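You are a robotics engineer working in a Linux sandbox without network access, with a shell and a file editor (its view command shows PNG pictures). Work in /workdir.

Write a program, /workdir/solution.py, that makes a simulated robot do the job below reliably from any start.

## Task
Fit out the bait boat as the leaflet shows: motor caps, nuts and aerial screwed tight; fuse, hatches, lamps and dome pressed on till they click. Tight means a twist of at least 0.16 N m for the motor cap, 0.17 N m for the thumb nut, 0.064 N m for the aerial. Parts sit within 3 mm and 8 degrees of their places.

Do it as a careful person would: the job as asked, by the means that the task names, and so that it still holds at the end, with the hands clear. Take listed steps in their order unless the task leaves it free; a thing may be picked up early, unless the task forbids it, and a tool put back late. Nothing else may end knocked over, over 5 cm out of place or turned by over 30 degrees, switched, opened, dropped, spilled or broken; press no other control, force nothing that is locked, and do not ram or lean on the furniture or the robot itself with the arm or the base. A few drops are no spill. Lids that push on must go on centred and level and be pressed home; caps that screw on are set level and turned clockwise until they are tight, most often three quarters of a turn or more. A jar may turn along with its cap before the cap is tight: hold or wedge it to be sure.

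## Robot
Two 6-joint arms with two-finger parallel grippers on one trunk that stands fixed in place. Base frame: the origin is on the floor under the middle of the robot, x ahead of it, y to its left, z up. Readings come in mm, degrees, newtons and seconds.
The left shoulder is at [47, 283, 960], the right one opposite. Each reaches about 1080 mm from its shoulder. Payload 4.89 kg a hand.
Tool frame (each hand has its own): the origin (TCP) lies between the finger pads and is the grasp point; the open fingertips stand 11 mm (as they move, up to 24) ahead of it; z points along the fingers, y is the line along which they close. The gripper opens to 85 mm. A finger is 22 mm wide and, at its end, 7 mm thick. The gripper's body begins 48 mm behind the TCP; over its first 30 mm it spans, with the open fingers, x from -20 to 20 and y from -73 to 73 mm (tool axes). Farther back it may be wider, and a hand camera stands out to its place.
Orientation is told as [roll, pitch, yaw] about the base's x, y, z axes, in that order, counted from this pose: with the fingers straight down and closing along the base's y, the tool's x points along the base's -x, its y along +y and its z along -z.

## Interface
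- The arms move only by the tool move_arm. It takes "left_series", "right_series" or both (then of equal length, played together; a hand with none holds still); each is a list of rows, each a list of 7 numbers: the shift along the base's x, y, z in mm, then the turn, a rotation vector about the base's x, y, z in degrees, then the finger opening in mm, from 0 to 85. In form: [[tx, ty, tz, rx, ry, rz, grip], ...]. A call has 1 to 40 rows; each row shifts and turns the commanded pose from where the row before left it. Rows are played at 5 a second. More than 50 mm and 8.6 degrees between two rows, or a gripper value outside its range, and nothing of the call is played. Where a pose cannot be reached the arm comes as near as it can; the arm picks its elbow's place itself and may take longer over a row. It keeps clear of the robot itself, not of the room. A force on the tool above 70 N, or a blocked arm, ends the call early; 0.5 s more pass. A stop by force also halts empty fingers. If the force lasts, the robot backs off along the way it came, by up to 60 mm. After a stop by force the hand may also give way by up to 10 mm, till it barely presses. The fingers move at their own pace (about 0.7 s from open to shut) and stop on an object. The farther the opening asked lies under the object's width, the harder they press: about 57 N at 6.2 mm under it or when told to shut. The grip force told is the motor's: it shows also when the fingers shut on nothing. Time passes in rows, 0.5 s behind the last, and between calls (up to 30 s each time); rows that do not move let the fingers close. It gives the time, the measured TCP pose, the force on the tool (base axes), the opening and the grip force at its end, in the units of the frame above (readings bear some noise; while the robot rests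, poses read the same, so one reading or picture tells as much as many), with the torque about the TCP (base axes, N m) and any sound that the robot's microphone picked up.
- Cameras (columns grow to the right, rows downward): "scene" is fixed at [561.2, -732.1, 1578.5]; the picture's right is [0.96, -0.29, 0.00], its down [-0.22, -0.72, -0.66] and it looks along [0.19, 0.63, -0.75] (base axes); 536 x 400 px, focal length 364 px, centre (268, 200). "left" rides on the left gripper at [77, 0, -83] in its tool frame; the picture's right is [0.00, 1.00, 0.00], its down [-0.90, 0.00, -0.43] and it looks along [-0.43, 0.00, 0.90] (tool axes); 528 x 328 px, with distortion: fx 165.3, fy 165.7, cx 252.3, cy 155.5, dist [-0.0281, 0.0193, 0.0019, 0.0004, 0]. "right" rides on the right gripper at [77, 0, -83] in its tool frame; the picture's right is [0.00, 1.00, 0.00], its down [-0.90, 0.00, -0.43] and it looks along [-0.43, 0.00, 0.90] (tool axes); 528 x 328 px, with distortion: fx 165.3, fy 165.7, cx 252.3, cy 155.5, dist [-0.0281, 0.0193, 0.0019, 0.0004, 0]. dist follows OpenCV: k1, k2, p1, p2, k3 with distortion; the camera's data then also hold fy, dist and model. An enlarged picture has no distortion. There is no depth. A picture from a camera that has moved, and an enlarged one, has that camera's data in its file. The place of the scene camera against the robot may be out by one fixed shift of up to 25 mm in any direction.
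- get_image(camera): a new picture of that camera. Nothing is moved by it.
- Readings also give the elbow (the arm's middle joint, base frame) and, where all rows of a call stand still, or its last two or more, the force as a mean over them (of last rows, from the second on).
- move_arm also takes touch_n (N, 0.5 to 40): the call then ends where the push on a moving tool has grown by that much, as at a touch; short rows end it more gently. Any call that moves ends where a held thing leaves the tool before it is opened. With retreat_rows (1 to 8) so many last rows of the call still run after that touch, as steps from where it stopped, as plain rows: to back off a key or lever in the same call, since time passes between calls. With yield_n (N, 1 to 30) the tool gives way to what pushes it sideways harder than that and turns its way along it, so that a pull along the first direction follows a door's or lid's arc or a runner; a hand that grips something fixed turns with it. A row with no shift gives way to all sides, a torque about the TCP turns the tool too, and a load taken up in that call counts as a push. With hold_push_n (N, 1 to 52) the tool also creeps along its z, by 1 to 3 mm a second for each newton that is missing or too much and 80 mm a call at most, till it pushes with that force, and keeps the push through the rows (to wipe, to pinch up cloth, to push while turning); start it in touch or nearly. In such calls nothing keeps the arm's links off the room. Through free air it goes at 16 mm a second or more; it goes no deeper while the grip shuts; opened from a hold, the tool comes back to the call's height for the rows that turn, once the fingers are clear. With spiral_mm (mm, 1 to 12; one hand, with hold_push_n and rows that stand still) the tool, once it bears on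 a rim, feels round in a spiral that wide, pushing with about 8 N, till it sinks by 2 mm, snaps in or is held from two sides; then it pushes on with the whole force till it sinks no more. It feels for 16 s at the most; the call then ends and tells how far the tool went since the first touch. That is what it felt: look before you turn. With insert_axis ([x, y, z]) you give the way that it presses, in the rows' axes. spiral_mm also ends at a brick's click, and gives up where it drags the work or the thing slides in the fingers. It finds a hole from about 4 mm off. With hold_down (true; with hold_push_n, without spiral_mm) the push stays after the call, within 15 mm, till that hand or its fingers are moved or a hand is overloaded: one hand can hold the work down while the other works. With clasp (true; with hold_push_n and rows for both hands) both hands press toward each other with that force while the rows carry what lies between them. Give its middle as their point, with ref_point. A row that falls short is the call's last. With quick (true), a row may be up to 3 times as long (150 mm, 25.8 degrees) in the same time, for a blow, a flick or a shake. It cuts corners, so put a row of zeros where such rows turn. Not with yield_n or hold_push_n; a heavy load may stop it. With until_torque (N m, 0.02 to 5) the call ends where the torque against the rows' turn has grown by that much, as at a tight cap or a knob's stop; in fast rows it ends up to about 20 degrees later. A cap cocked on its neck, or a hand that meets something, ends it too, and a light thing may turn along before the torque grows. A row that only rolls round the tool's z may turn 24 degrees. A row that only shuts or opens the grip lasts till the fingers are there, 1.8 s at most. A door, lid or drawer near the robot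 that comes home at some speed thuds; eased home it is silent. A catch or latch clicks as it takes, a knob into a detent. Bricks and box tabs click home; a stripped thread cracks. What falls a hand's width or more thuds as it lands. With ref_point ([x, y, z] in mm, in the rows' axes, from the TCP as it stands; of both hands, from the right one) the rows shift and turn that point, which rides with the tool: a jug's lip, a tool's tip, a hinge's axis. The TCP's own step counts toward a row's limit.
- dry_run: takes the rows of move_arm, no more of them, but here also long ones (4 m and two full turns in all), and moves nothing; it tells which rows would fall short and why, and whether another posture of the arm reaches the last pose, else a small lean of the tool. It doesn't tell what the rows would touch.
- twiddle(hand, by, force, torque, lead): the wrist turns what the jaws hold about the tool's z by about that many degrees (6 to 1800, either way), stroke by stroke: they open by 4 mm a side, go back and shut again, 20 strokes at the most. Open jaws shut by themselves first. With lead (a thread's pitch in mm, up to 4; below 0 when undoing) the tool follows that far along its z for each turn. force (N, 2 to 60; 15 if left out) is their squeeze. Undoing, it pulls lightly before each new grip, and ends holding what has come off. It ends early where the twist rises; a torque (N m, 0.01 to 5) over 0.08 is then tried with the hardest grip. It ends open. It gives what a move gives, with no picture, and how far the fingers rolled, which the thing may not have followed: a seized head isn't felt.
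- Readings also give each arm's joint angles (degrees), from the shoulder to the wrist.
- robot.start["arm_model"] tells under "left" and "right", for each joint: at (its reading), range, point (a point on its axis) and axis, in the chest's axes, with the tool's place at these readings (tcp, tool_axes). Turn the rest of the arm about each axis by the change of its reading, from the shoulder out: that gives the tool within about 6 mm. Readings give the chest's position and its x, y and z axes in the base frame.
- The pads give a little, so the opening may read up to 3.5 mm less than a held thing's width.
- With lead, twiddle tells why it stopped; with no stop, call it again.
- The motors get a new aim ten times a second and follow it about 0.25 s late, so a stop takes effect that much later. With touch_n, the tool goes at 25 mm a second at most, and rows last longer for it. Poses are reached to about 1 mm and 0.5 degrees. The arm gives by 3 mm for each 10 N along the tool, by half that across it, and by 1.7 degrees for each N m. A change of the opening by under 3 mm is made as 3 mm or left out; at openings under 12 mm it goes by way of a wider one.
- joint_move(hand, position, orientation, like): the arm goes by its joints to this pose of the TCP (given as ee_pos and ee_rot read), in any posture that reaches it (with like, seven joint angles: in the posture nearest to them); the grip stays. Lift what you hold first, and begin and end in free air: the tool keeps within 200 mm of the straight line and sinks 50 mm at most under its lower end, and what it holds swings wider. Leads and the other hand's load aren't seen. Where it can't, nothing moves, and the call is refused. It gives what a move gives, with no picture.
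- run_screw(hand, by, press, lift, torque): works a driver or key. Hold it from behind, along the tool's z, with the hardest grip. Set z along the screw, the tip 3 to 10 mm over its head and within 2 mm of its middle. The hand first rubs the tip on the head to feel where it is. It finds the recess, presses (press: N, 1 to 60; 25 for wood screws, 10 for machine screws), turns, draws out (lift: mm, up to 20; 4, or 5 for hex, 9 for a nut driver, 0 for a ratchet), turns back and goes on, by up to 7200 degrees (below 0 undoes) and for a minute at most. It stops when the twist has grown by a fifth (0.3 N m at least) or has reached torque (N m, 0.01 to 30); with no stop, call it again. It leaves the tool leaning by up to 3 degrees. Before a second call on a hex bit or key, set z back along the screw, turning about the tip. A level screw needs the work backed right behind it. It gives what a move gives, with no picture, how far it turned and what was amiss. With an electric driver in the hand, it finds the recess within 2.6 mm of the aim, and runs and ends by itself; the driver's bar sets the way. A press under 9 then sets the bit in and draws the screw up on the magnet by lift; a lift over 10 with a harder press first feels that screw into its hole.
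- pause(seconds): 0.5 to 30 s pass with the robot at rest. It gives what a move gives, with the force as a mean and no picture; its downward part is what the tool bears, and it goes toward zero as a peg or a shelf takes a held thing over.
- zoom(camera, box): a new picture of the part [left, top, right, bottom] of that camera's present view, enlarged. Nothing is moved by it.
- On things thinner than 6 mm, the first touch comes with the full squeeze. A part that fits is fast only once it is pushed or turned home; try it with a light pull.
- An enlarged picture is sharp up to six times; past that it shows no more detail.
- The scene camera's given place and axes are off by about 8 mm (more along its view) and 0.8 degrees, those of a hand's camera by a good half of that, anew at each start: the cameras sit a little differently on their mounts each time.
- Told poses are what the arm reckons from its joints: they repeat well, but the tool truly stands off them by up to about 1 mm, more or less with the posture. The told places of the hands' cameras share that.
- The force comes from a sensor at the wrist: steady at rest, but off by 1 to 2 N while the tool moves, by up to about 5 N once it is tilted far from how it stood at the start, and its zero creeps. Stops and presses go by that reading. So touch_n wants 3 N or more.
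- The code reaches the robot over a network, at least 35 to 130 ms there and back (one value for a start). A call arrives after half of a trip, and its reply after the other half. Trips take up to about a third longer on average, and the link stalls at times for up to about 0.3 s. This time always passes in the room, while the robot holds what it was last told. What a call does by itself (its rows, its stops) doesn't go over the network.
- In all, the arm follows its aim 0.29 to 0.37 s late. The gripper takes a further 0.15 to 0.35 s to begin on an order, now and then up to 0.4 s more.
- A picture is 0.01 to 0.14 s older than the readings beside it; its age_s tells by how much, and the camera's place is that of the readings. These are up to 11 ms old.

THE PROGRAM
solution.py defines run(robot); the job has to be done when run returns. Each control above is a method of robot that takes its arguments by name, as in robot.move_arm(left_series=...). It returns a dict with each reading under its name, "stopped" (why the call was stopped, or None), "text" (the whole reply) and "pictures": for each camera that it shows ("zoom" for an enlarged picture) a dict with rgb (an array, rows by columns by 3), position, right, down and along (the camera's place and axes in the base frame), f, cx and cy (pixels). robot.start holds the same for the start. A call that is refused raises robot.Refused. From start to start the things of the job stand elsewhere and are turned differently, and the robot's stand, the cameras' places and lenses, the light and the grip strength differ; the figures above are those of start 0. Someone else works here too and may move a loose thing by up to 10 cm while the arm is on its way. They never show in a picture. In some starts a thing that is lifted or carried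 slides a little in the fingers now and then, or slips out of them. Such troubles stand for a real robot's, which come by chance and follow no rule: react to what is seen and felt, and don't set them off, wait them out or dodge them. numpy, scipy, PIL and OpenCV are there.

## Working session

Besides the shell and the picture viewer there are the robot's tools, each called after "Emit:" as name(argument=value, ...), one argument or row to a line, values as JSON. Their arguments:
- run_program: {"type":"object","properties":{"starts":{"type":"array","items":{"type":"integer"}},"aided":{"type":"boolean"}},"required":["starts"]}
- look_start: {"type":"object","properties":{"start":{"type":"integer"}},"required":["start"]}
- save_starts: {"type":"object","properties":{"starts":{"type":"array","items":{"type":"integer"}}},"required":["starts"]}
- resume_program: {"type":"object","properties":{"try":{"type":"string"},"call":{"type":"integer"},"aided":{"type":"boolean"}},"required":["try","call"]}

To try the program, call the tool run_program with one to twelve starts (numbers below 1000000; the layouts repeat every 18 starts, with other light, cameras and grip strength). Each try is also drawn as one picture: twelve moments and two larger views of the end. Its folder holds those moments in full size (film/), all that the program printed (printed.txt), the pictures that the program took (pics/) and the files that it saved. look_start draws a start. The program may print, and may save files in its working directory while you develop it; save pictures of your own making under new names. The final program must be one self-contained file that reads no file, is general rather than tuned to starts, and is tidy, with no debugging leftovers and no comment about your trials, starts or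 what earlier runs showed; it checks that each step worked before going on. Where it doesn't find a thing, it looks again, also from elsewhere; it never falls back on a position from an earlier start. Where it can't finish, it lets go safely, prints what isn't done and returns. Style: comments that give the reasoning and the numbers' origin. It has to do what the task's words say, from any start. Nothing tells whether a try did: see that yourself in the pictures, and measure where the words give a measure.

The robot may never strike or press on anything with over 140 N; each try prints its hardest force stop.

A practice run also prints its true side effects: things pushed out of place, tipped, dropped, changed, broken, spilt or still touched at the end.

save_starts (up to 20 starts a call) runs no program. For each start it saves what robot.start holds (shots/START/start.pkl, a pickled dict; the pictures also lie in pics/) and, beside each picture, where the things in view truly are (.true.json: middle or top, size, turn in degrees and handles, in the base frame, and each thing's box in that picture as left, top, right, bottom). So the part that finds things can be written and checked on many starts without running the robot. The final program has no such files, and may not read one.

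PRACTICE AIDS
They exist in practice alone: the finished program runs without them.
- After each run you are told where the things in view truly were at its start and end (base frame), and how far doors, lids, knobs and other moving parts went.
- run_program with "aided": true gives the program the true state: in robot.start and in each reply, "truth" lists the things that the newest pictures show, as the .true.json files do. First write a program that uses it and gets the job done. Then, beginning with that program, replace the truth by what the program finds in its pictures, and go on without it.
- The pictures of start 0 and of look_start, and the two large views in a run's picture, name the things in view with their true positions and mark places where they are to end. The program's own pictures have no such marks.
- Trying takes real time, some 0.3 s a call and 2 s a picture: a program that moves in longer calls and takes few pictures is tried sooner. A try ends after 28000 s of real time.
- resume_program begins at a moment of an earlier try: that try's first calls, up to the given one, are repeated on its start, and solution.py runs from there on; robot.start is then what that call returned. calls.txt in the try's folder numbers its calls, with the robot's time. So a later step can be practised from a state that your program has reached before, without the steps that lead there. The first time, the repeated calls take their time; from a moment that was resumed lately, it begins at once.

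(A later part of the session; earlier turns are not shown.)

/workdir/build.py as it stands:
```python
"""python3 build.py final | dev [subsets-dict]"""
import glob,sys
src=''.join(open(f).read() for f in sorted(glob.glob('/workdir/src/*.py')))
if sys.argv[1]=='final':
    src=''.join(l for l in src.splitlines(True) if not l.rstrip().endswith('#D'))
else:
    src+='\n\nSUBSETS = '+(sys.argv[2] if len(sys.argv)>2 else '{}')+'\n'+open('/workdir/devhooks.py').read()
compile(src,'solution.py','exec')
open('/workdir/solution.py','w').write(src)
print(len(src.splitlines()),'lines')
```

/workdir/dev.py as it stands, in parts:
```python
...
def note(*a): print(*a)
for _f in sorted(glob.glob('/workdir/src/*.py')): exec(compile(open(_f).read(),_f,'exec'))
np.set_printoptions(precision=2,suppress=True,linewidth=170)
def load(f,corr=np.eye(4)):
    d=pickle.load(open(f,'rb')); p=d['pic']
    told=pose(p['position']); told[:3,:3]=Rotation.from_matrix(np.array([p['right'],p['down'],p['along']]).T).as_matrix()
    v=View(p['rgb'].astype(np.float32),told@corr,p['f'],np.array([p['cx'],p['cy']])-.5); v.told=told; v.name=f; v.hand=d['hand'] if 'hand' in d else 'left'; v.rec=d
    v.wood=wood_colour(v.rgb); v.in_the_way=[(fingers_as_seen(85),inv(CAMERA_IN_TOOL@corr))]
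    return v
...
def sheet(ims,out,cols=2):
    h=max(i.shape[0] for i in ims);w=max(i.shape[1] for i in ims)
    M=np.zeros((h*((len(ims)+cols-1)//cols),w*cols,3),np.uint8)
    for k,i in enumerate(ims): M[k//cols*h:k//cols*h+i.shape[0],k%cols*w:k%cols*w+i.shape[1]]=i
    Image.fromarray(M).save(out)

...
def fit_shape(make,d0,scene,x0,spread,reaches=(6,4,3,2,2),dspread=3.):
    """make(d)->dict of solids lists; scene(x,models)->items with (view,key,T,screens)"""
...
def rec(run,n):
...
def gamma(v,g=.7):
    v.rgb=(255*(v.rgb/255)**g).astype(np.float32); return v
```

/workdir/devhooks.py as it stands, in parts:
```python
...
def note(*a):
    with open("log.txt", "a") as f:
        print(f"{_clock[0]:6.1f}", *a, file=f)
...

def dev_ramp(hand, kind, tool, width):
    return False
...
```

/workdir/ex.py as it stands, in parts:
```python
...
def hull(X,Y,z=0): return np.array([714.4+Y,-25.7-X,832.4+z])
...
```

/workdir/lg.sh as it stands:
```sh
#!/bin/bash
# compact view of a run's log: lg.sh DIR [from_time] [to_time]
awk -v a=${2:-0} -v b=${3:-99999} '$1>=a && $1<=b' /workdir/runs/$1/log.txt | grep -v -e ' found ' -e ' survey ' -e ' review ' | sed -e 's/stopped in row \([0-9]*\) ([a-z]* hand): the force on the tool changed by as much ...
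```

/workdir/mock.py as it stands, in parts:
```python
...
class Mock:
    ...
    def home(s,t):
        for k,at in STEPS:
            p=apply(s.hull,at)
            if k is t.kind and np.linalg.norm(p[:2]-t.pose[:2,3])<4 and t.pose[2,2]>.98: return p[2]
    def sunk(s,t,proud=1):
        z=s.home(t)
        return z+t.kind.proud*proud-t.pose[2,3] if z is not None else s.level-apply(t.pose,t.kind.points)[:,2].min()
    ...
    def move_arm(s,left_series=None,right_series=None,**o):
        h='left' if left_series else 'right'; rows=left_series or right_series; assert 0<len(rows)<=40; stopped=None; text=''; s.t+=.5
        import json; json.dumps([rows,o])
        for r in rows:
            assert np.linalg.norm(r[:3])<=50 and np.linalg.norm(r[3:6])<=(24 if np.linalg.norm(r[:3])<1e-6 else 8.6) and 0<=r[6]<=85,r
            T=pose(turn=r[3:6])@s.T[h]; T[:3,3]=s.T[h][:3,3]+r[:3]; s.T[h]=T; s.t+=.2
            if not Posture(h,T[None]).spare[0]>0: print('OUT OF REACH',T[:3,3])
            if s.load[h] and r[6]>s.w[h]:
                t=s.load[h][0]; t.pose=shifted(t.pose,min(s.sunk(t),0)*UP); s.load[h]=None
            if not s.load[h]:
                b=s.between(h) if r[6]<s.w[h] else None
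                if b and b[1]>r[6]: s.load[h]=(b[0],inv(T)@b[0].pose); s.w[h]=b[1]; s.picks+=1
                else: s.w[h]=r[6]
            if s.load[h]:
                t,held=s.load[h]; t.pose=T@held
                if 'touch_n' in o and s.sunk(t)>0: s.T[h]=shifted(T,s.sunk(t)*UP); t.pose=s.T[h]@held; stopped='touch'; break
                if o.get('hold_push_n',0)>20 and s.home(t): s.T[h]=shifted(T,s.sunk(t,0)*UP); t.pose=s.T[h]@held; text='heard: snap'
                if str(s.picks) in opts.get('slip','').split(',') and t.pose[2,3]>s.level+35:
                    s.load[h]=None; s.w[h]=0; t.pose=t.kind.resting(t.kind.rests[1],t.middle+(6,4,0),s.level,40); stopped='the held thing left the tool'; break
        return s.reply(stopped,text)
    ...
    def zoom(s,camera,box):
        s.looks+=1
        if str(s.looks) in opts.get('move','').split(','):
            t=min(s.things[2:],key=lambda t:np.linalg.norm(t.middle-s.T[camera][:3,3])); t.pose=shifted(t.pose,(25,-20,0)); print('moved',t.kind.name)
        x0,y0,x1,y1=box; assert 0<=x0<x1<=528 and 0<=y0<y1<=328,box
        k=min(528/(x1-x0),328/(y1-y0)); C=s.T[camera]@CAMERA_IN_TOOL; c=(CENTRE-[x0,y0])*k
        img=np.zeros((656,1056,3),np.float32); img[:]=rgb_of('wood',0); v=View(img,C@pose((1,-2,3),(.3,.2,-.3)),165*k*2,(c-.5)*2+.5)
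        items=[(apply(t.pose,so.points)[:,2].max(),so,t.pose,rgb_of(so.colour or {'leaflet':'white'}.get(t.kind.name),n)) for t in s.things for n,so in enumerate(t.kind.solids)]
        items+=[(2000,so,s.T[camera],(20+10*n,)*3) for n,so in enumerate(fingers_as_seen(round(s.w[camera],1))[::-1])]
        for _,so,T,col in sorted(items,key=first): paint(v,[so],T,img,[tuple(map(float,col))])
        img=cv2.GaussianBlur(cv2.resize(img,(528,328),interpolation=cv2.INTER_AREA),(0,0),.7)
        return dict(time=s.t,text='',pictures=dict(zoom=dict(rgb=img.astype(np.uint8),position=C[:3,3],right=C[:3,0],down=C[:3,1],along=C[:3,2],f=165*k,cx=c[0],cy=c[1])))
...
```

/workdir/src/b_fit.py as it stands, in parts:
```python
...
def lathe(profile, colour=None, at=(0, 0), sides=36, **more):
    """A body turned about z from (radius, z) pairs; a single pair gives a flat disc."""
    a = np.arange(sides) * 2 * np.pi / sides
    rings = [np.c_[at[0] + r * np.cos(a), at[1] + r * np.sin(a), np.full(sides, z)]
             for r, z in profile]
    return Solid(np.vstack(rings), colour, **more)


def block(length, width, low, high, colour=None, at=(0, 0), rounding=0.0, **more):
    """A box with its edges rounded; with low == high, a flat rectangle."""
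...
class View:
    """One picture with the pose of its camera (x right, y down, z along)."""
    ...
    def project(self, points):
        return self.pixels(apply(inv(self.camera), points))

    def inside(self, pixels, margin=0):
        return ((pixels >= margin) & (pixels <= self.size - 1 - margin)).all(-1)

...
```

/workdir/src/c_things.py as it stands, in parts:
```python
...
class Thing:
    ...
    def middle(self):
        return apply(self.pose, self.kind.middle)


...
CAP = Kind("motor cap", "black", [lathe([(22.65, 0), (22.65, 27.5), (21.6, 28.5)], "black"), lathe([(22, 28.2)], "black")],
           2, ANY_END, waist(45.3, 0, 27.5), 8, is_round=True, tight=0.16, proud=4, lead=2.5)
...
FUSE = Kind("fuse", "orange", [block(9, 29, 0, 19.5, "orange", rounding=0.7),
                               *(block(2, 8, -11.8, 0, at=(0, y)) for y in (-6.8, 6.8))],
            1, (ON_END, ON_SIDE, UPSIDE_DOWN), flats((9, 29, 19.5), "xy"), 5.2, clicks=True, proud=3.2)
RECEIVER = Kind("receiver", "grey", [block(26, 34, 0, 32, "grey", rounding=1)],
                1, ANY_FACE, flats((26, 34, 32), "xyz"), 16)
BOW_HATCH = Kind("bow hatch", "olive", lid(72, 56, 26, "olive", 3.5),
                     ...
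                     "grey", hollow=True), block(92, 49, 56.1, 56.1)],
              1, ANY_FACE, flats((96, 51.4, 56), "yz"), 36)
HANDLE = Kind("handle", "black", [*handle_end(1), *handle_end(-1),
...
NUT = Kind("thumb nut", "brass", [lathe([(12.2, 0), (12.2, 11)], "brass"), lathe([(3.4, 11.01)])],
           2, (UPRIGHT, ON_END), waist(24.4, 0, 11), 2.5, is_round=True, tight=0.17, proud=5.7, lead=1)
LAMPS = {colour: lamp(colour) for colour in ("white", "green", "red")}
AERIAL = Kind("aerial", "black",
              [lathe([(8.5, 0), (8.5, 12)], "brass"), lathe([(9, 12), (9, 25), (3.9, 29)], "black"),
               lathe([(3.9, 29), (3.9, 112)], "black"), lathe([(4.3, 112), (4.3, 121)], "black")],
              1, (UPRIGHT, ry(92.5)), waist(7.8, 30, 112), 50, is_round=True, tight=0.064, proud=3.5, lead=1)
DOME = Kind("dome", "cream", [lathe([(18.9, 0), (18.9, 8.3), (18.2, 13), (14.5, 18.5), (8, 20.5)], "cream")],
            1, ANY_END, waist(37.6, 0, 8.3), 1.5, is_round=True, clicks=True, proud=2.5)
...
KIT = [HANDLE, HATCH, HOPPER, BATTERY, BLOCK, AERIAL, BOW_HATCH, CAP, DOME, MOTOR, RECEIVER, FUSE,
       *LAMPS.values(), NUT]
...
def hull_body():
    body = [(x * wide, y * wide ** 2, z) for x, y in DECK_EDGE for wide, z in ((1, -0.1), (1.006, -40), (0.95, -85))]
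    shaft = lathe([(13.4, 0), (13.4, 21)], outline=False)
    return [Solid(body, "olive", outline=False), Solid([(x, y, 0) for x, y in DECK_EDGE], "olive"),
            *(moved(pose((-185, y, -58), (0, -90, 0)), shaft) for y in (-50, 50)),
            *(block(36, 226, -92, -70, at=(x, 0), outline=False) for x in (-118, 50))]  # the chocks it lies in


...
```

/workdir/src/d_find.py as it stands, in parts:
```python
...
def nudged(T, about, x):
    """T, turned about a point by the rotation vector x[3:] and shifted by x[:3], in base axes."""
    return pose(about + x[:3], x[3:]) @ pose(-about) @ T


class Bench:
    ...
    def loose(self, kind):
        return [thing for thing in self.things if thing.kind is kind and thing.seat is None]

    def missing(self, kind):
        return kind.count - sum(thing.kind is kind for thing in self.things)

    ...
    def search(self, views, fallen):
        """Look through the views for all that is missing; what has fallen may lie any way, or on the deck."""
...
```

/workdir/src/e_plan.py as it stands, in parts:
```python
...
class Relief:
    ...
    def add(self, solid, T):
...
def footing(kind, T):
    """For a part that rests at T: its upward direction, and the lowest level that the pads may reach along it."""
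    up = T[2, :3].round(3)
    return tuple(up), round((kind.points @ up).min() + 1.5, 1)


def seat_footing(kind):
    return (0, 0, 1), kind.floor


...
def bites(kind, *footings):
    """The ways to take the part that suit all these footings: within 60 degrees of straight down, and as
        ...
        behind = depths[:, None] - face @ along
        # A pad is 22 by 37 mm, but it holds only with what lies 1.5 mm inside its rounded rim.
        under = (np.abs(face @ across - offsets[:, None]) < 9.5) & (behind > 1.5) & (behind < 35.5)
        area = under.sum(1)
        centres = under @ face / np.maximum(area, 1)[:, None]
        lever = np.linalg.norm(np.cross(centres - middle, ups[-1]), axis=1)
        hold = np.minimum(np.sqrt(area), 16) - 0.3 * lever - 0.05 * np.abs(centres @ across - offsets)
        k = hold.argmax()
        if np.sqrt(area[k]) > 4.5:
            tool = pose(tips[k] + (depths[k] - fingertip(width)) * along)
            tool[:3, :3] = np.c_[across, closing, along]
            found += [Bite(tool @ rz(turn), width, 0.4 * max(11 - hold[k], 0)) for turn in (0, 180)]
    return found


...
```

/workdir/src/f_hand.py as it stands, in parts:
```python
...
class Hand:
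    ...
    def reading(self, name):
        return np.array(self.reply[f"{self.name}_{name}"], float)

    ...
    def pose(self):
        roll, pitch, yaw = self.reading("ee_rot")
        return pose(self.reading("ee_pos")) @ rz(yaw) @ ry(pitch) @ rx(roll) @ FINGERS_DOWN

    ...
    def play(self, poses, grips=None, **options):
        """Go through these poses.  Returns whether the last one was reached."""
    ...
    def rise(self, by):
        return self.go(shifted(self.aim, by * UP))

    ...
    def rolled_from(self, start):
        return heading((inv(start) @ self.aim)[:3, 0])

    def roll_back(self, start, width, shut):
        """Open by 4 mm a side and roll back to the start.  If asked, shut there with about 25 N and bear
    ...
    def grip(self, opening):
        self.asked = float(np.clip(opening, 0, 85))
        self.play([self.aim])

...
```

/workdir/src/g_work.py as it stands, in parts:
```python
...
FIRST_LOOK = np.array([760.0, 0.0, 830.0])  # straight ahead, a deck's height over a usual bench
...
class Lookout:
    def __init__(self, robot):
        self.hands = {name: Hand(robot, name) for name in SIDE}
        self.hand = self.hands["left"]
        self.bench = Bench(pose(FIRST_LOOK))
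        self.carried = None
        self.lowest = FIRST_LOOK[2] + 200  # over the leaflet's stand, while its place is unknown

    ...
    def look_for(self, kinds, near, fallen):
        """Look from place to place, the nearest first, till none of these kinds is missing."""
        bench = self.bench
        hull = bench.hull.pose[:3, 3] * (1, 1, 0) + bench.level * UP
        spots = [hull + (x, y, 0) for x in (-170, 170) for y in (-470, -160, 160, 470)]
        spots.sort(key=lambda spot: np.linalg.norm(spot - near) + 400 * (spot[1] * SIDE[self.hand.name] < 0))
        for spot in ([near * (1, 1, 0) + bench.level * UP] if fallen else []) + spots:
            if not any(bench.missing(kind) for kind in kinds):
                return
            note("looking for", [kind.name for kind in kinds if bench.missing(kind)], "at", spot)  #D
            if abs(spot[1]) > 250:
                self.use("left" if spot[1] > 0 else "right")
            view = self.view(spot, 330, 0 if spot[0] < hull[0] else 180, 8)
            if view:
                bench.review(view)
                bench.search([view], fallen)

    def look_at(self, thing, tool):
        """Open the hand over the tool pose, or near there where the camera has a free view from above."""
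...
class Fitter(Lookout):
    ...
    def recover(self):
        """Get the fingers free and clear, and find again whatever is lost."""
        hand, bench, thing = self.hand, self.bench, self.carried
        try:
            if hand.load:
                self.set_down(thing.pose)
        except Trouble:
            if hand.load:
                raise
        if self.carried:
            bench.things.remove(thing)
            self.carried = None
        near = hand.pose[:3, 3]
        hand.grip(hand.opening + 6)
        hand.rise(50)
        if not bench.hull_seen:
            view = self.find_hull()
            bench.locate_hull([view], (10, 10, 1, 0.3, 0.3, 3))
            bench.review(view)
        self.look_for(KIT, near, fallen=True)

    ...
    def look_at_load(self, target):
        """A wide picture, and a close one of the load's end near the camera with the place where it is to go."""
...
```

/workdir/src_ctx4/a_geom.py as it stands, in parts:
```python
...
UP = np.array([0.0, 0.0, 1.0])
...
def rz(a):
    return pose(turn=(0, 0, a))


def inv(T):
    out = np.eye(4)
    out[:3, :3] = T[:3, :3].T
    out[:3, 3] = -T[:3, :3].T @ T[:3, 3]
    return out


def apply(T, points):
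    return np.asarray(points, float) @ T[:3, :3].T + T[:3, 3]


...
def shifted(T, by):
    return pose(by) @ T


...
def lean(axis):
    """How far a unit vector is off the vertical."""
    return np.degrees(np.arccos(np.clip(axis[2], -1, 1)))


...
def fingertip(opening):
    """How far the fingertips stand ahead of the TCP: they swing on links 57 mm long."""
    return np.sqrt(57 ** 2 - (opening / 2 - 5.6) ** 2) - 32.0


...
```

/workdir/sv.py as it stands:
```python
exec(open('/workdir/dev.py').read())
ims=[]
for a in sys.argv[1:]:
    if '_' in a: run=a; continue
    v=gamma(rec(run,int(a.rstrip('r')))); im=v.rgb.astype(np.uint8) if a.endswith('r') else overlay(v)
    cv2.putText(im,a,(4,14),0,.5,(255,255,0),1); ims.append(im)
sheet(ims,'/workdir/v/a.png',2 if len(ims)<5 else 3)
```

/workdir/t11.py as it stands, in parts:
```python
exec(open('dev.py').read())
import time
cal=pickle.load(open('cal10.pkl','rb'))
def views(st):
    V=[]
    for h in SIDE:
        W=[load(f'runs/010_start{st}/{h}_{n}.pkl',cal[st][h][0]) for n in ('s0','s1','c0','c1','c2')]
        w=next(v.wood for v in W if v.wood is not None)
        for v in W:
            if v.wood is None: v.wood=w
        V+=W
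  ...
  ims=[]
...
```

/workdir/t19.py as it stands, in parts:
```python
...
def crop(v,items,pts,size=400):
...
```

```bash
cd /workdir && cat > t23.py <<'EOF'
__name__='x'
exec(open('t11.py').read())
ims=[]
for st in (26,20,29):
    V=views(st); H=cal[st]['right'][1]
    # rectify at chock height, near side and far side
    for sideY in (-1,1):
        best=sorted(V,key=lambda v:-sideY*apply(inv(H),v.eye)[1]-0*abs(apply(inv(H),v.eye)[0]))
        k=0
        for v in best:
            X,Y=np.meshgrid(np.arange(-200,200,.5),sideY*np.arange(85,160,.5)); P=apply(H,np.stack([X,Y,0*X-92+0],-1)); px=v.project(P).astype(np.float32)
            if v.inside(px).mean()<.7: continue
            im=cv2.remap(gamma(View(v.rgb.copy(),0,0,0)).rgb,px,None,cv2.INTER_CUBIC).clip(0,255).astype(np.uint8)
            for a in range(-200,200,20): im[-8-8*(a%100==0):,int((a+200)/.5)]=(255,0,0)
            for a in range(90,160,10): im[int((a-85)/.5),:8+8*(a==100)]=(255,0,0)
            cv2.putText(im,f'{st} {sideY} {apply(inv(H),v.eye).round()}',(20,130),0,.45,(255,255,0),1); ims.append(im); k+=1
            if k==2: break
sheet(ims,'v/a.png',2)
EOF
python3 t23.py
```

```text
(no output)
```

View /workdir/v/a.png

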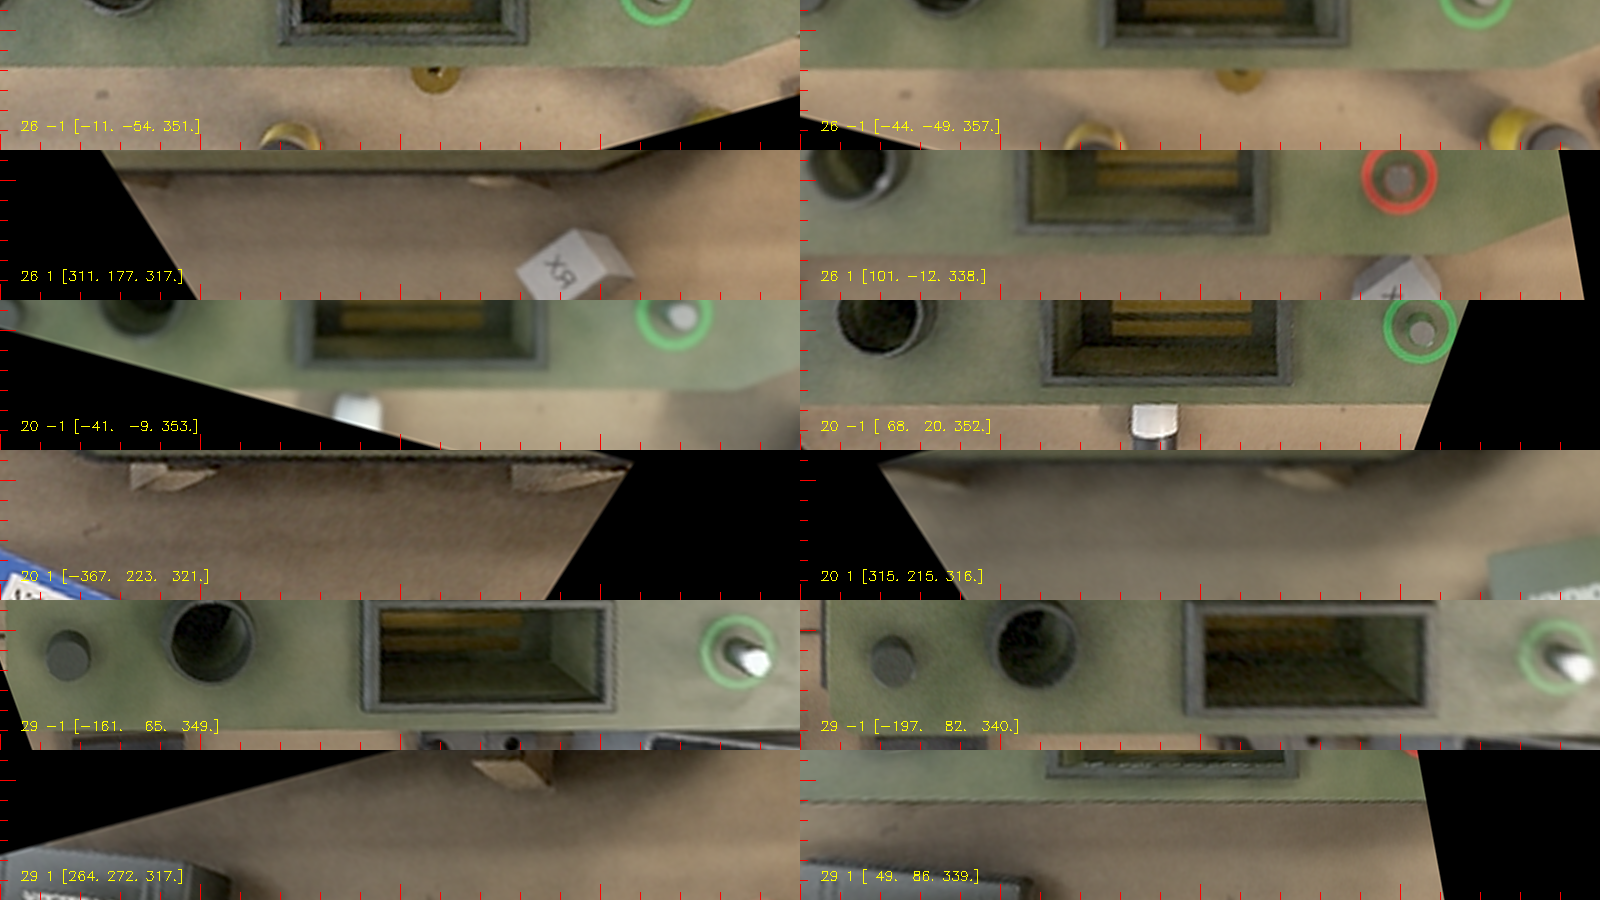

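```bash
cd /workdir && cat > ed.py <<'EOF'
def sub(f,a,b):
    f='/workdir/src/'+f+'.py' if '/' not in f and '.' not in f else f
    s=open(f).read(); assert s.count(a)==1,(f,a,s.count(a)); open(f,'w').write(s.replace(a,b))
def between(f,a,b,new):
    f='/workdir/src/'+f+'.py' if '/' not in f and '.' not in f else f
    s=open(f).read(); assert s.count(a)==1,(f,a,s.count(a)); i=s.index(a); j=s.index(b,i) if b else len(s); open(f,'w').write(s[:i]+new+s[j:])
EOF
python3 - <<'EOF'
from ed import *
sub('c_things','''for y in (-50, 50)),
            *(block(36, 226, -92, -70, at=(x, 0), outline=False) for x in (-118, 50))]  # the chocks it lies in
''','''for y in (-50, 50))]
''')
sub('c_things','"xyz"), 16)','"xyz"), 19)')
sub('c_things','"yz"), 36)','"yz"), 38)')
sub('c_things','"xy"), 5.2,','"xy"), 4,')
sub('e_plan','if np.sqrt(area[k]) > 4.5:','if np.sqrt(area[k]) > 3.5:')
sub('e_plan','0.4 * max(11 - hold[k], 0)','0.4 * max(10 - hold[k], 0)')
EOF
python3 t15.py found10.pkl 2>&1 | cut -c1-400 | tail -40; cat > t24.py <<'EOF'
exec(open('dev.py').read())
for K in (FUSE,LAMPS['red'],DOME,NUT,AERIAL,RECEIVER):
    for b in bites(K,footing(K,K.rests[0]),seat_footing(K))[::2]:
        print(K.name,'lean',round(lean(-b.tool[:3,2])),'w',b.width,'cost',round(b.cost,2),'middle in tool',apply(inv(b.tool),K.pinches[0][1]),'tip',round(fingertip(b.width),1))
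EOF
python3 t24.py
```

```text
20 [716. -25.] 7 thumb nut:r15/15(5) white lamp:r15/15(16)>l45/45(11) aerial:r15/15(4) dome:r15/15(4)
21 [764.  25.] 12 fuse:r30/60(14) white lamp:r0/0(14)>r45/45(11) green lamp:~r0/0(22)>r45/45(11) aerial:l15/15(4) dome:r30/30(8)
22 [764. 125.] 3 fuse:r30/60(14) aerial:l15/15(5) dome:l15/15(4)
23 [715. -24.] 10 fuse:r30/60(15) aerial:r15/15(4) dome:~r0/0(13)>r0/0(2)
25 [716. -24.] 5 fuse:r0/0(16)>r45/45(13) red lamp:r0/0(15)>r45/45(11) aerial:r15/15(4)
26 [765. -26.] 26 fuse:l0/0(16)>l45/45(13) receiver:~r0/0(11)>r0/0(0) thumb nut:~r10/10(15)>r0/0(2) white lamp:r15/15(16)>l45/45(11) green lamp:r0/0(14)>r45/45(11) red lamp:r0/0(14)>r45/45(11) aerial:r15/15(5)
27 [715.  76.] 5 fuse:r0/0(16)>r45/45(13) red lamp:r0/0(15)>r45/45(11) aerial:l15/15(4)
28 [815.  76.] 11 fuse:r45/45(13) receiver:~r20/20(16)>r0/0(0) white lamp:r30/60(13) green lamp:~r20/20(24)>r45/45(11) aerial:l15/15(4)
29 [666. -74.] 19 battery hatch:~l10/10(13)>l0/0(0) hopper:r60/60(21)>r0/0(1) thumb nut:r15/15(5) green lamp:r0/0(14)>r45/45(11) red lamp:r0/0(14)>r45/45(11)
30 [715.  26.] 6 red lamp:r0/0(15)>r45/45(11)
31 [666.  24.] 6 fuse:r0/0(16)>r45/45(13) aerial:r15/15(4)
fuse lean 60 w 29 cost 3.0 middle in tool [ 2.    0.   28.39] tip 24.3
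fuse lean 45 w 29 cost 2.89 middle in tool [-2.    0.   29.17] tip 24.3
fuse lean 30 w 29 cost 2.43 middle in tool [-5.5   0.   27.83] tip 24.3
red lamp lean 60 w 21.3 cost 0.52 middle in tool [ 3.    0.   22.24] tip 24.8
red lamp lean 45 w 21.3 cost 0.77 middle in tool [ 0.5   0.   23.27] tip 24.8
red lamp lean 30 w 21.3 cost 0.74 middle in tool [-2.    0.   22.47] tip 24.8
dome lean 60 w 37.6 cost 2.37 middle in tool [ 9.5   0.   20.75] tip 23.5
dome lean 45 w 37.6 cost 2.45 middle in tool [ 9.   0.  21.7] tip 23.5
dome lean 30 w 37.6 cost 2.38 middle in tool [ 8.    0.   22.12] tip 23.5
dome lean 15 w 37.6 cost 2.14 middle in tool [ 7.    0.   21.78] tip 23.5
dome lean 0 w 37.6 cost 1.81 middle in tool [ 0.   0.  20.8] tip 23.5
dome lean 15 w 37.6 cost 2.14 middle in tool [-7.    0.   21.78] tip 23.5
dome lean 30 w 37.6 cost 2.38 middle in tool [-8.    0.   22.12] tip 23.5
dome lean 45 w 37.6 cost 2.45 middle in tool [-9.   0.  21.7] tip 23.5
dome lean 60 w 37.6 cost 2.37 middle in tool [-9.5   0.   20.75] tip 23.5
thumb nut lean 60 w 24.4 cost 1.93 middle in tool [ 9.5   0.   21.21] tip 24.6
thumb nut lean 45 w 24.4 cost 1.95 middle in tool [ 9.    0.   22.37] tip 24.6
thumb nut lean 30 w 24.4 cost 1.91 middle in tool [ 7.5   0.   23.17] tip 24.6
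thumb nut lean 15 w 24.4 cost 1.74 middle in tool [ 6.5   0.   22.72] tip 24.6
thumb nut lean 0 w 24.4 cost 1.41 middle in tool [-0.    0.   21.62] tip 24.6
thumb nut lean 15 w 24.4 cost 1.74 middle in tool [-6.5   0.   22.72] tip 24.6
thumb nut lean 30 w 24.4 cost 1.91 middle in tool [-7.5   0.   23.17] tip 24.6
thumb nut lean 45 w 24.4 cost 1.95 middle in tool [-9.    0.   22.37] tip 24.6
thumb nut lean 60 w 24.4 cost 1.93 middle in tool [-9.5   0.   21.21] tip 24.6
aerial lean 60 w 7.8 cost 0.0 middle in tool [0.   0.   2.03] tip 25.0
aerial lean 45 w 7.8 cost 0.0 middle in tool [0.   0.   6.28] tip 25.0
aerial lean 30 w 7.8 cost 0.0 middle in tool [0.5  0.   6.79] tip 25.0
aerial lean 15 w 7.8 cost 0.0 middle in tool [0.   0.   6.18] tip 25.0
aerial lean 0 w 7.8 cost 0.0 middle in tool [0.   0.   3.97] tip 25.0
aerial lean 15 w 7.8 cost 0.0 middle in tool [0.   0.   6.18] tip 25.0
aerial lean 30 w 7.8 cost 0.0 middle in tool [-0.5   0.    6.79] tip 25.0
aerial lean 45 w 7.8 cost 0.0 middle in tool [0.   0.   6.28] tip 25.0
aerial lean 60 w 7.8 cost 0.0 middle in tool [0.   0.   2.03] tip 25.0
receiver lean 60 w 26 cost 0.0 middle in tool [16.    0.   21.86] tip 24.5
receiver lean 45 w 26 cost 0.0 middle in tool [13.5   0.   26.26] tip 24.5
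receiver lean 30 w 26 cost 0.0 middle in tool [ 8.5   0.   29.43] tip 24.5
receiver lean 15 w 26 cost 0.0 middle in tool [ 4.   0.  29.5] tip 24.5
receiver lean 0 w 26 cost 0.0 middle in tool [ 0.5   0.   27.52] tip 24.5
receiver lean 15 w 26 cost 0.0 middle in tool [-4.   0.  29.5] tip 24.5
receiver lean 30 w 26 cost 0.0 middle in tool [-8.5   0.   29.43] tip 24.5
receiver lean 45 w 26 cost 0.0 middle in tool [-12.5    0.    27.26] tip 24.5
receiver lean 60 w 26 cost 0.0 middle in tool [-16.     0.    21.86] tip 24.5
receiver lean 60 w 34 cost 0.0 middle in tool [16.    0.   21.19] tip 23.8
receiver lean 45 w 34 cost 0.0 middle in tool [13.5   0.   25.59] tip 23.8
receiver lean 30 w 34 cost 0.0 middle in tool [ 8.5   0.   28.76] tip 23.8
receiver lean 15 w 34 cost 0.0 middle in tool [ 4.    0.   28.83] tip 23.8
receiver lean 0 w 34 cost 0.0 middle in tool [ 0.5   0.   26.85] tip 23.8
receiver lean 15 w 34 cost 0.0 middle in tool [-4.    0.   28.83] tip 23.8
receiver lean 30 w 34 cost 0.0 middle in tool [-8.5   0.   28.76] tip 23.8
receiver lean 45 w 34 cost 0.0 middle in tool [-13.5    0.    25.59] tip 23.8
receiver lean 60 w 34 cost 0.0 middle in tool [-16.     0.    21.19] tip 23.8
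```

```bash
cd /workdir && python3 - <<'EOF'
from ed import *
sub('mock.py','''                if o.get('hold_push_n',0)>20 and''','''                if 'until_torque' in o:
                    t.pose=shifted(t.pose,-t.kind.lead*np.linalg.norm(r[3:6])/360*UP); s.load[h]=(t,inv(T)@t.pose)
                    if s.sunk(t,0)>0: stopped='torque'; break
                if o.get('hold_push_n',0)>20 and''')
sub('mock.py','''            if s.load[h]:
                t,held=s.load[h]; t.pose=T@held''','''            if not s.load[h] and s.w[h]==0:
                tip=apply(T,(0,0,25)); under=[t for t in s.things[2:] if np.linalg.norm(t.middle[:2]-tip[:2])<8]
                top=max([apply(t.pose,t.kind.points)[:,2].max() for t in under]+[s.hull[2,3]])
                if 'touch_n' in o and tip[2]<top: s.T[h]=shifted(T,(top-tip[2])*UP); stopped='touch'; break
                if o.get('hold_push_n',0)>30 and under: t=under[-1]; t.pose=shifted(t.pose,s.sunk(t,0)*UP); text='heard: snap'
            if s.load[h]:
                t,held=s.load[h]; t.pose=T@held''')
sub('mock.py','''                t=s.load[h][0]; t.pose=shifted(t.pose,min(s.sunk(t),0)*UP); s.load[h]=None''','''                t=s.load[h][0]; t.pose=shifted(t.pose,(min(s.sunk(t),0) if s.sunk(t,0)<0 else s.sunk(t,0))*UP); s.load[h]=None''')
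between('devhooks.py','def dev_ramp',None,'''_ramped = set()
def dev_ramp(hand, kind, tool, width):
    if not RAMP or kind in _ramped:
        return False
    _ramped.add(kind)
    hand.play([hand.aim] * 3); note("  at rest", hand.reading("torque"), hand.reading("force"))
    total = 0
    for stroke in range(3):
        hand.roll_back(tool, width, shut=True); hand.grip(0)
        note("  regripped", hand.reading("torque"), hand.reading("force"))
        for k in range(15):
            hand.play([hand.aim @ rz(4)] * 3); total += 4
            tz = hand.reading("torque")[2]
            note("  ramp", total, hand.reading("torque"), hand.rolled_from(tool).round(1), hand.remarks)
            if abs(tz) > 7 * kind.tight or any("crack" in r for r in hand.remarks):
                return True
    return True
def dev_held(fitter, thing):
    hand = fitter.hand
    if RAMP and thing.kind is DOME:
        hand.rise(10)
        for k in range(3):
            note("  held", hand.opening, hand.reading("force")); fitter.look_at_load(thing.pose); hand.play([hand.aim] * 10)
''')
sub('build.py',"""+'\\n'+open('/workdir/devhooks.py')""","""+'\\nRAMP = '+(sys.argv[3] if len(sys.argv)>3 else 'False')+'\\n'+open('/workdir/devhooks.py')""")
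EOF
python3 build.py dev && timeout 550 python3 mock.py 20 slip=3 move=25 2>&1 | tail -20; grep -e TROUB -e "touch down" -e holding -e twiddle mockrun/log.txt | cut -c1-200
```

```text
1926 lines
moved motor
motor: it doesn't sit on its seat as it should
motor: it is nowhere to be seen
motor: it is nowhere to be seen
motor: it is nowhere to be seen
motor: it is nowhere to be seen
motor: it is nowhere to be seen
motor: it is nowhere to be seen
motor: it is nowhere to be seen
motor: it is nowhere to be seen
motor: it is nowhere to be seen
motor: it is nowhere to be seen
motor: it is nowhere to be seen
motor: it is nowhere to be seen
Stopped: the motor could not be fitted.  Not fitted: motor, motor cap, motor cap, battery, battery, battery hatch, battery hatch, fuse, receiver, bow hatch, hopper, handle, thumb nut, thumb nut, white lamp, green lamp, red lamp, aerial, dome.
sim 1469 real 160 pictures 255
 138.3 TROUBLE motor it doesn't sit on its seat as it should
 275.9 TROUBLE motor it is nowhere to be seen
 379.6 TROUBLE motor it is nowhere to be seen
 483.3 TROUBLE motor it is nowhere to be seen
 587.0 TROUBLE motor it is nowhere to be seen
 690.7 TROUBLE motor it is nowhere to be seen
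 794.4 TROUBLE motor it is nowhere to be seen
 898.1 TROUBLE motor it is nowhere to be seen
1001.8 TROUBLE motor it is nowhere to be seen
1105.5 TROUBLE motor it is nowhere to be seen
1209.2 TROUBLE motor it is nowhere to be seen
1312.9 TROUBLE motor it is nowhere to be seen
1416.6 TROUBLE motor it is nowhere to be seen
```

```bash
cd /workdir && timeout 550 python3 mock.py 20 slip=3 move=32 2>&1 | tail -20; grep -e TROUB -e "touch down" -e holding -e twiddle mockrun/log.txt | cut -c1-200; W=150 ./lg.sh ../mockrun 60 200 | head -50
```

```text
motor cap: the motor cap slipped out of the fingers
moved motor cap
motor cap: it doesn't sit on its seat as it should
motor cap: it is nowhere to be seen
motor cap: it is nowhere to be seen
motor cap: it is nowhere to be seen
motor cap: it is nowhere to be seen
motor cap: it is nowhere to be seen
motor cap: it is nowhere to be seen
motor cap: it is nowhere to be seen
motor cap: it is nowhere to be seen
motor cap: it is nowhere to be seen
motor cap: it is nowhere to be seen
motor cap: it is nowhere to be seen
Stopped: the motor cap could not be fitted.  Not fitted: motor cap, battery, battery, battery hatch, battery hatch, fuse, receiver, bow hatch, hopper, handle, thumb nut, thumb nut, white lamp, green lamp, red lamp, aerial, dome.
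sim 1508 real 151 pictures 255
 170.3 TROUBLE motor cap the motor cap slipped out of the fingers
 269.1 twiddle [781.9  85.1 863. ] [0. 0. 0.] [0. 0. 0.] []
 310.5 TROUBLE motor cap it doesn't sit on its seat as it should
 420.4 TROUBLE motor cap it is nowhere to be seen
 523.9 TROUBLE motor cap it is nowhere to be seen
 627.4 TROUBLE motor cap it is nowhere to be seen
 730.9 TROUBLE motor cap it is nowhere to be seen
 834.4 TROUBLE motor cap it is nowhere to be seen
 937.9 TROUBLE motor cap it is nowhere to be seen
1041.4 TROUBLE motor cap it is nowhere to be seen
1144.9 TROUBLE motor cap it is nowhere to be seen
1248.4 TROUBLE motor cap it is nowhere to be seen
1351.9 TROUBLE motor cap it is nowhere to be seen
1455.4 TROUBLE motor cap it is nowhere to be seen
 63.1 calibrated right 0 0.92 [0.87 -2.14 3.12 0.28 0.23 -0.31 0.1 0.01 -0.12 0.02] [0.99 -1.96 3.02 0.3 0.21 -0.32 0.09 -0. 0.01 0.02] [v013]
 63.1 looking for ['block'] at [545.77 -184.94 740.54] 
 69.2 looking for ['block'] at [885.77 -184.94 740.54] [v014]
 74.3 looking for ['block'] at [545.77 -494.94 740.54] [v015]
 79.4 looking for ['block'] at [885.77 -494.94 740.54] [v016]
 84.9 looking for ['block'] at [545.77 135.06 740.54] [v017]
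 90.2 looking for ['block'] at [885.77 135.06 740.54] [v018]
 96.5 looking for ['block'] at [545.77 445.06 740.54] [v019]
 106.3 looking for ['block'] at [885.77 445.06 740.54] [v020]
 111.8 MOVE motor left cost 1.2 to seat lean 0 0 [683.12 475.23 768.09] [v021]
 118.1 seen [683.39 475.39 768.09] [0.27 0.16 0. ] 0.0 [v022]
 123.1 came down [0.01 0.01 -0.02] 52 [0. 0. 0.] None 
 123.8 gripped 27.63173322331589 for 28 [0. 0. 0.] 
 127.7 load [0.06 0. -0.05 -0.01 -0.07 0. ] 0.9 [v023][v024]
 127.7 hull [715.85 -24.84 832.41] [-0.1 0.08 -0.13 0. -0.03 -0.03] 1.0 
 132.1 touched [0.05 0.01 0.23] [0. -0. -0.] entry 39.6 [0. 0. 0.] True 
 134.8 hull [715.89 -24.82 832.3 ] [-0.01 0.03 -0.23 0.08 0.01 0. ] 1.0 [v025]
 134.8 on seat motor [0.06 0.06 0.49] [0.09 -0.02 -0. ] 0.89 
 134.8 MOVE motor left cost 3.2 to seat lean 15 15 [970.74 232.26 768.09] 
 138.5 seen [970.78 232.43 768.09] [0.04 0.17 0. ] 0.0 [v026]
 143.5 came down [0.07 -0.03 -0.03] 52 [0. 0. 0.] None 
 144.2 gripped 27.611001055759495 for 28 [0. 0. 0.] 
 149.1 load [0.13 -0.04 -0.04 0. -0.15 0. ] 0.92 [v027][v028]
 149.1 hull [715.71 -24.92 832.39] [0.09 -0.18 -0.15 0.03 -0. -0.01] 0.97 
 153.5 touched [-0. -0.04 0.19] [-0. 0. 0.] entry 39.6 [0. 0. 0.] True 
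 156.2 hull [715.73 -24.88 832.45] [-0.04 0.02 -0.09 -0.04 -0.02 0. ] 0.95 [v029]
 156.2 on seat motor [-0.05 0.14 0.47] [0.18 0.07 0. ] 0.97 
 156.2 MOVE motor cap left cost 0.2 to seat lean 0 0 [565.84 449.26 754.79] 
 161.7 seen [565.63 449.27 754.79] [-0.21 0.02 0. ] -0.0 [v030]
 168.7 came down [-0.03 0.03 0.07] 69.3 [0. 0. 0.] None 
 169.4 gripped 45.29897416010129 for 45.3 [0. 0. 0.] 
 170.3 TROUBLE motor cap the motor cap slipped out of the fingers 
 171.9 looking for ['block', 'motor cap'] at [565.6 449.3 740.54] 
 173.6 looking for ['block'] at [545.73 445.12 740.54] [v031]
 174.5 looking for ['block'] at [545.73 135.12 740.54] [v032]
 176.6 looking for ['block'] at [885.73 445.12 740.54] [v033]
 181.9 looking for ['block'] at [885.73 135.12 740.54] [v034]
 191.7 looking for ['block'] at [545.73 -184.88 740.54] [v035]
 197.8 looking for ['block'] at [885.73 -184.88 740.54] [v036]
```

```bash
cd /workdir && python3 - <<'EOF'
from ed import *
sub('mock.py','t=min(s.things[2:],key=','t=min([t for t in s.things[2:] if s.home(t) is None and t.middle[2]<s.level+50],key=')
sub('g_work','''        self.lowest = FIRST_LOOK[2] + 200''','''        self.sought = list(KIT)  # the kinds that no search has failed to find yet
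        self.lowest = FIRST_LOOK[2] + 200''')
sub('g_work','''                bench.search([view], fallen)
''','''                bench.search([view], fallen)
        self.sought = [kind for kind in self.sought if not bench.missing(kind)]
''')
sub('g_work','self.look_for(KIT, near, fallen=True)','self.look_for(self.sought, near, fallen=True)')
EOF
python3 build.py dev; timeout 550 python3 mock.py 20 slip=3 move=30 2>&1 | tail -20; grep -e TROUB -e "touch down" -e holding -e twiddle mockrun/log.txt | cut -c1-200
```

```text
1928 lines
moved motor cap
motor cap: the motor cap slipped out of the fingers
motor cap: it doesn't sit on its seat as it should
motor cap: it is nowhere to be seen
motor cap: it is nowhere to be seen
motor cap: it is nowhere to be seen
motor cap: it is nowhere to be seen
motor cap: it is nowhere to be seen
motor cap: it is nowhere to be seen
motor cap: it is nowhere to be seen
motor cap: it is nowhere to be seen
motor cap: it is nowhere to be seen
motor cap: it is nowhere to be seen
motor cap: it is nowhere to be seen
Stopped: the motor cap could not be fitted.  Not fitted: motor cap, battery, battery, battery hatch, battery hatch, fuse, receiver, bow hatch, hopper, handle, thumb nut, thumb nut, white lamp, green lamp, red lamp, aerial, dome.
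sim 975 real 90 pictures 148
 170.3 TROUBLE motor cap the motor cap slipped out of the fingers
 218.9 twiddle [782.   85.1 863.1] [0. 0. 0.] [0. 0. 0.] []
 255.0 TROUBLE motor cap it doesn't sit on its seat as it should
 364.9 TROUBLE motor cap it is nowhere to be seen
 425.4 TROUBLE motor cap it is nowhere to be seen
 485.3 TROUBLE motor cap it is nowhere to be seen
 545.8 TROUBLE motor cap it is nowhere to be seen
 605.7 TROUBLE motor cap it is nowhere to be seen
 666.2 TROUBLE motor cap it is nowhere to be seen
 726.1 TROUBLE motor cap it is nowhere to be seen
 786.6 TROUBLE motor cap it is nowhere to be seen
 846.5 TROUBLE motor cap it is nowhere to be seen
 907.0 TROUBLE motor cap it is nowhere to be seen
 966.9 TROUBLE motor cap it is nowhere to be seen
```

```bash
cd /workdir && W=170 ./lg.sh ../mockrun 170 256; ln -sfn ../mockrun runs/mock_0; n=$(grep -B3 "doesn't sit" mockrun/log.txt | grep -o 'v[0-9]*' | tail -1 | tr -d v | sed 's/^0*//'); python3 sv.py mock_0 $((n-1)) $n
```

```text
 170.3 TROUBLE motor cap the motor cap slipped out of the fingers 
 171.9 looking for ['motor cap'] at [590.6 429.3 740.54] 
 173.6 MOVE motor cap left cost 0.2 to seat lean 0 0 [542.3 191.46 754.79] [v031]
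 176.5 seen [542.16 191.3 754.79] [-0.14 -0.16 0. ] 0.0 [v032]
 183.5 came down [0.04 -0. -0.03] 69.3 [0. 0. 0.] None 
 184.2 gripped 45.29862467356229 for 45.3 [0. 0. 0.] 
 187.7 load [0.12 -0.04 0.04 -0. -0.01 -0. ] 0.54 [v033][v034]
 187.7 load [0.12 -0.04 0.03 0. 0.06 -0.02] 0.55 
 187.7 load [0.18 -0.04 0.02 0.02 -0.28 -0.02] 0.55 
 187.7 hull [715.87 -24.81 832.33] [-0.07 0.14 -0.21 -0. -0.01 0.01] 0.97 
 190.9 touched [-0.04 0.02 4.19] [-0. 0. -0.] entry 24.2 [0. 0. 0.] True 
 193.6 hull [715.87 -24.81 832.33] [-0.01 -0. -0.21 0.03 0.01 -0.01] 0.97 [v035]
 193.6 on seat motor cap [-0.08 -0.03 0.86] [-0.34 0.17 0. ] 0.81 
 193.6 screw grip left 165 3.6 150.0 
 197.6 came down [0. 0. -0.08] 69.3 [0. 0. 0.] None 
 201.2 stroke 165 45.29976036946429 [0. 0. -0.78] [0. 0. 0.] [0. 0. 0.] 0.0 [0. 0. 0.] [] 
 206.2 stroke 330 45.15795035252412 [0. 0. -0.78] [0. 0. 0.] [0. 0. 0.] 0.0 [0. 0. 0.] [] 
 209.8 stroke 351 44.99762957491804 [0. 0. -0.78] [0. 0. 0.] [0. 0. 0.] 0.0 [0. 0. 0.] [] 
 218.9 twiddle [782. 85.1 863.1] [0. 0. 0.] [0. 0. 0.] [] 
 220.5 MOVE motor cap left cost 11.9 to seat lean 45 45 [596.76 433.39 763.19] 
 224.6 seen [596.84 433.38 763.19] [0.01 0.07 0. ] -0.4 [v036]
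 231.6 came down [-0.04 0.07 0.04] 69.3 [0. 0. 0.] None 
 232.3 gripped 45.29999763380599 for 45.3 [0. 0. 0.] 
 238.8 load [0.07 -0.03 -0.1 0.02 -0.26 -0.02] 0.65 [v037][v038]
 238.8 load [2.4 0.72 -3.78 -0.17 1.86 0.13] 0.73 
 238.8 load [2.85 -0.86 -4.27 0.13 2.37 -0.12] 0.75 
 238.8 hull [715.75 -24.91 832.32] [0.1 -0.12 -0.22 -0.01 0.01 0.04] 0.92 
 242.4 touched [0.01 -0.05 -4.04] [0. 0. 0.] entry 24.2 [0. 0. 0.] False 
 247.1 hull [715.74 -24.8 832.44] [-0.11 -0.01 -0.1 0.04 -0.03 -0.03] 0.95 [v039]
 247.1 on seat motor cap [0.42 3.32 1.01] [-0.73 0.13 -0. ] 0.15 
 255.0 hull [715.7 -24.8 832.45] [0. -0.04 -0.09 0.01 -0.03 -0.02] 0.98 [v040]
 255.0 on seat motor cap [-2.1 2.23 0.34] [1.73 0.53 -0. ] 0.18 
 255.0 TROUBLE motor cap it doesn't sit on its seat as it should 
```

View /workdir/v/a.png

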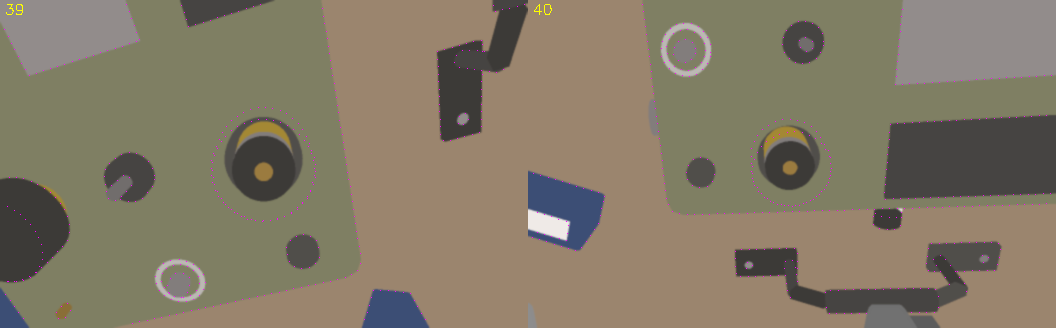

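```bash
cd /workdir && cat > t25.py <<'EOF'
__name__='x'
exec(open('t19.py').read())
V=[rec('012_start1',n) for n in (18,20,21,22)]
t=min(V[0].bench.loose(CAP),key=lambda t:np.linalg.norm(t.middle[:2]-[607,355]))
def scene(x,M):
    v=V[0]; out=[(v,'a',inv(v.camera)@shifted(t.pose,(x[0],x[1],0)),v.in_the_way)]
    v=V[1]; out+=[(v,'a',inv(v.camera)@v.tool@nudged(v.d['held'],np.zeros(3),np.r_[x[2:5],0,0,0]),v.in_the_way[:1])]
    for k,(v,z) in enumerate(zip(V[2:],(4.5,.5))):
        H=v.bench.hull.pose.copy(); H[2,3]=832.8
        out+=[(v,'a',inv(v.camera)@H@pose((-110+x[5+3*k],66+x[6+3*k],z+x[7+3*k])),v.in_the_way)]
    return out
make=lambda d:[lathe([(d['r'],0),(d['r'],d['h']-.8),(d['r']-.8,d['h'])]),lathe([(d['r2'],d['h']+.01)])]
d,x=fit_shape(lambda d:{'a':make(d)},dict(r=22.65,h=28.5,r2=22),scene,np.zeros(11),[1,1,.7,.7,.7,1,1,.5,1,1,.5]); print(x)
sheet([crop(v,[(v,make(d),T,scr)],apply(T,CAP.points)) for v,_,T,scr in scene(x,None)],'v/a.png',4)
EOF
python3 t25.py
```

```text
share 0.85179985 med 0.42734650705552624
r=21.70(0.13), h=30.73(0.43), r2=20.81(0.09)
[-0.87 -0.    0.38  0.43  1.    0.06 -0.22  0.05  0.51 -0.55 -0.01]
```

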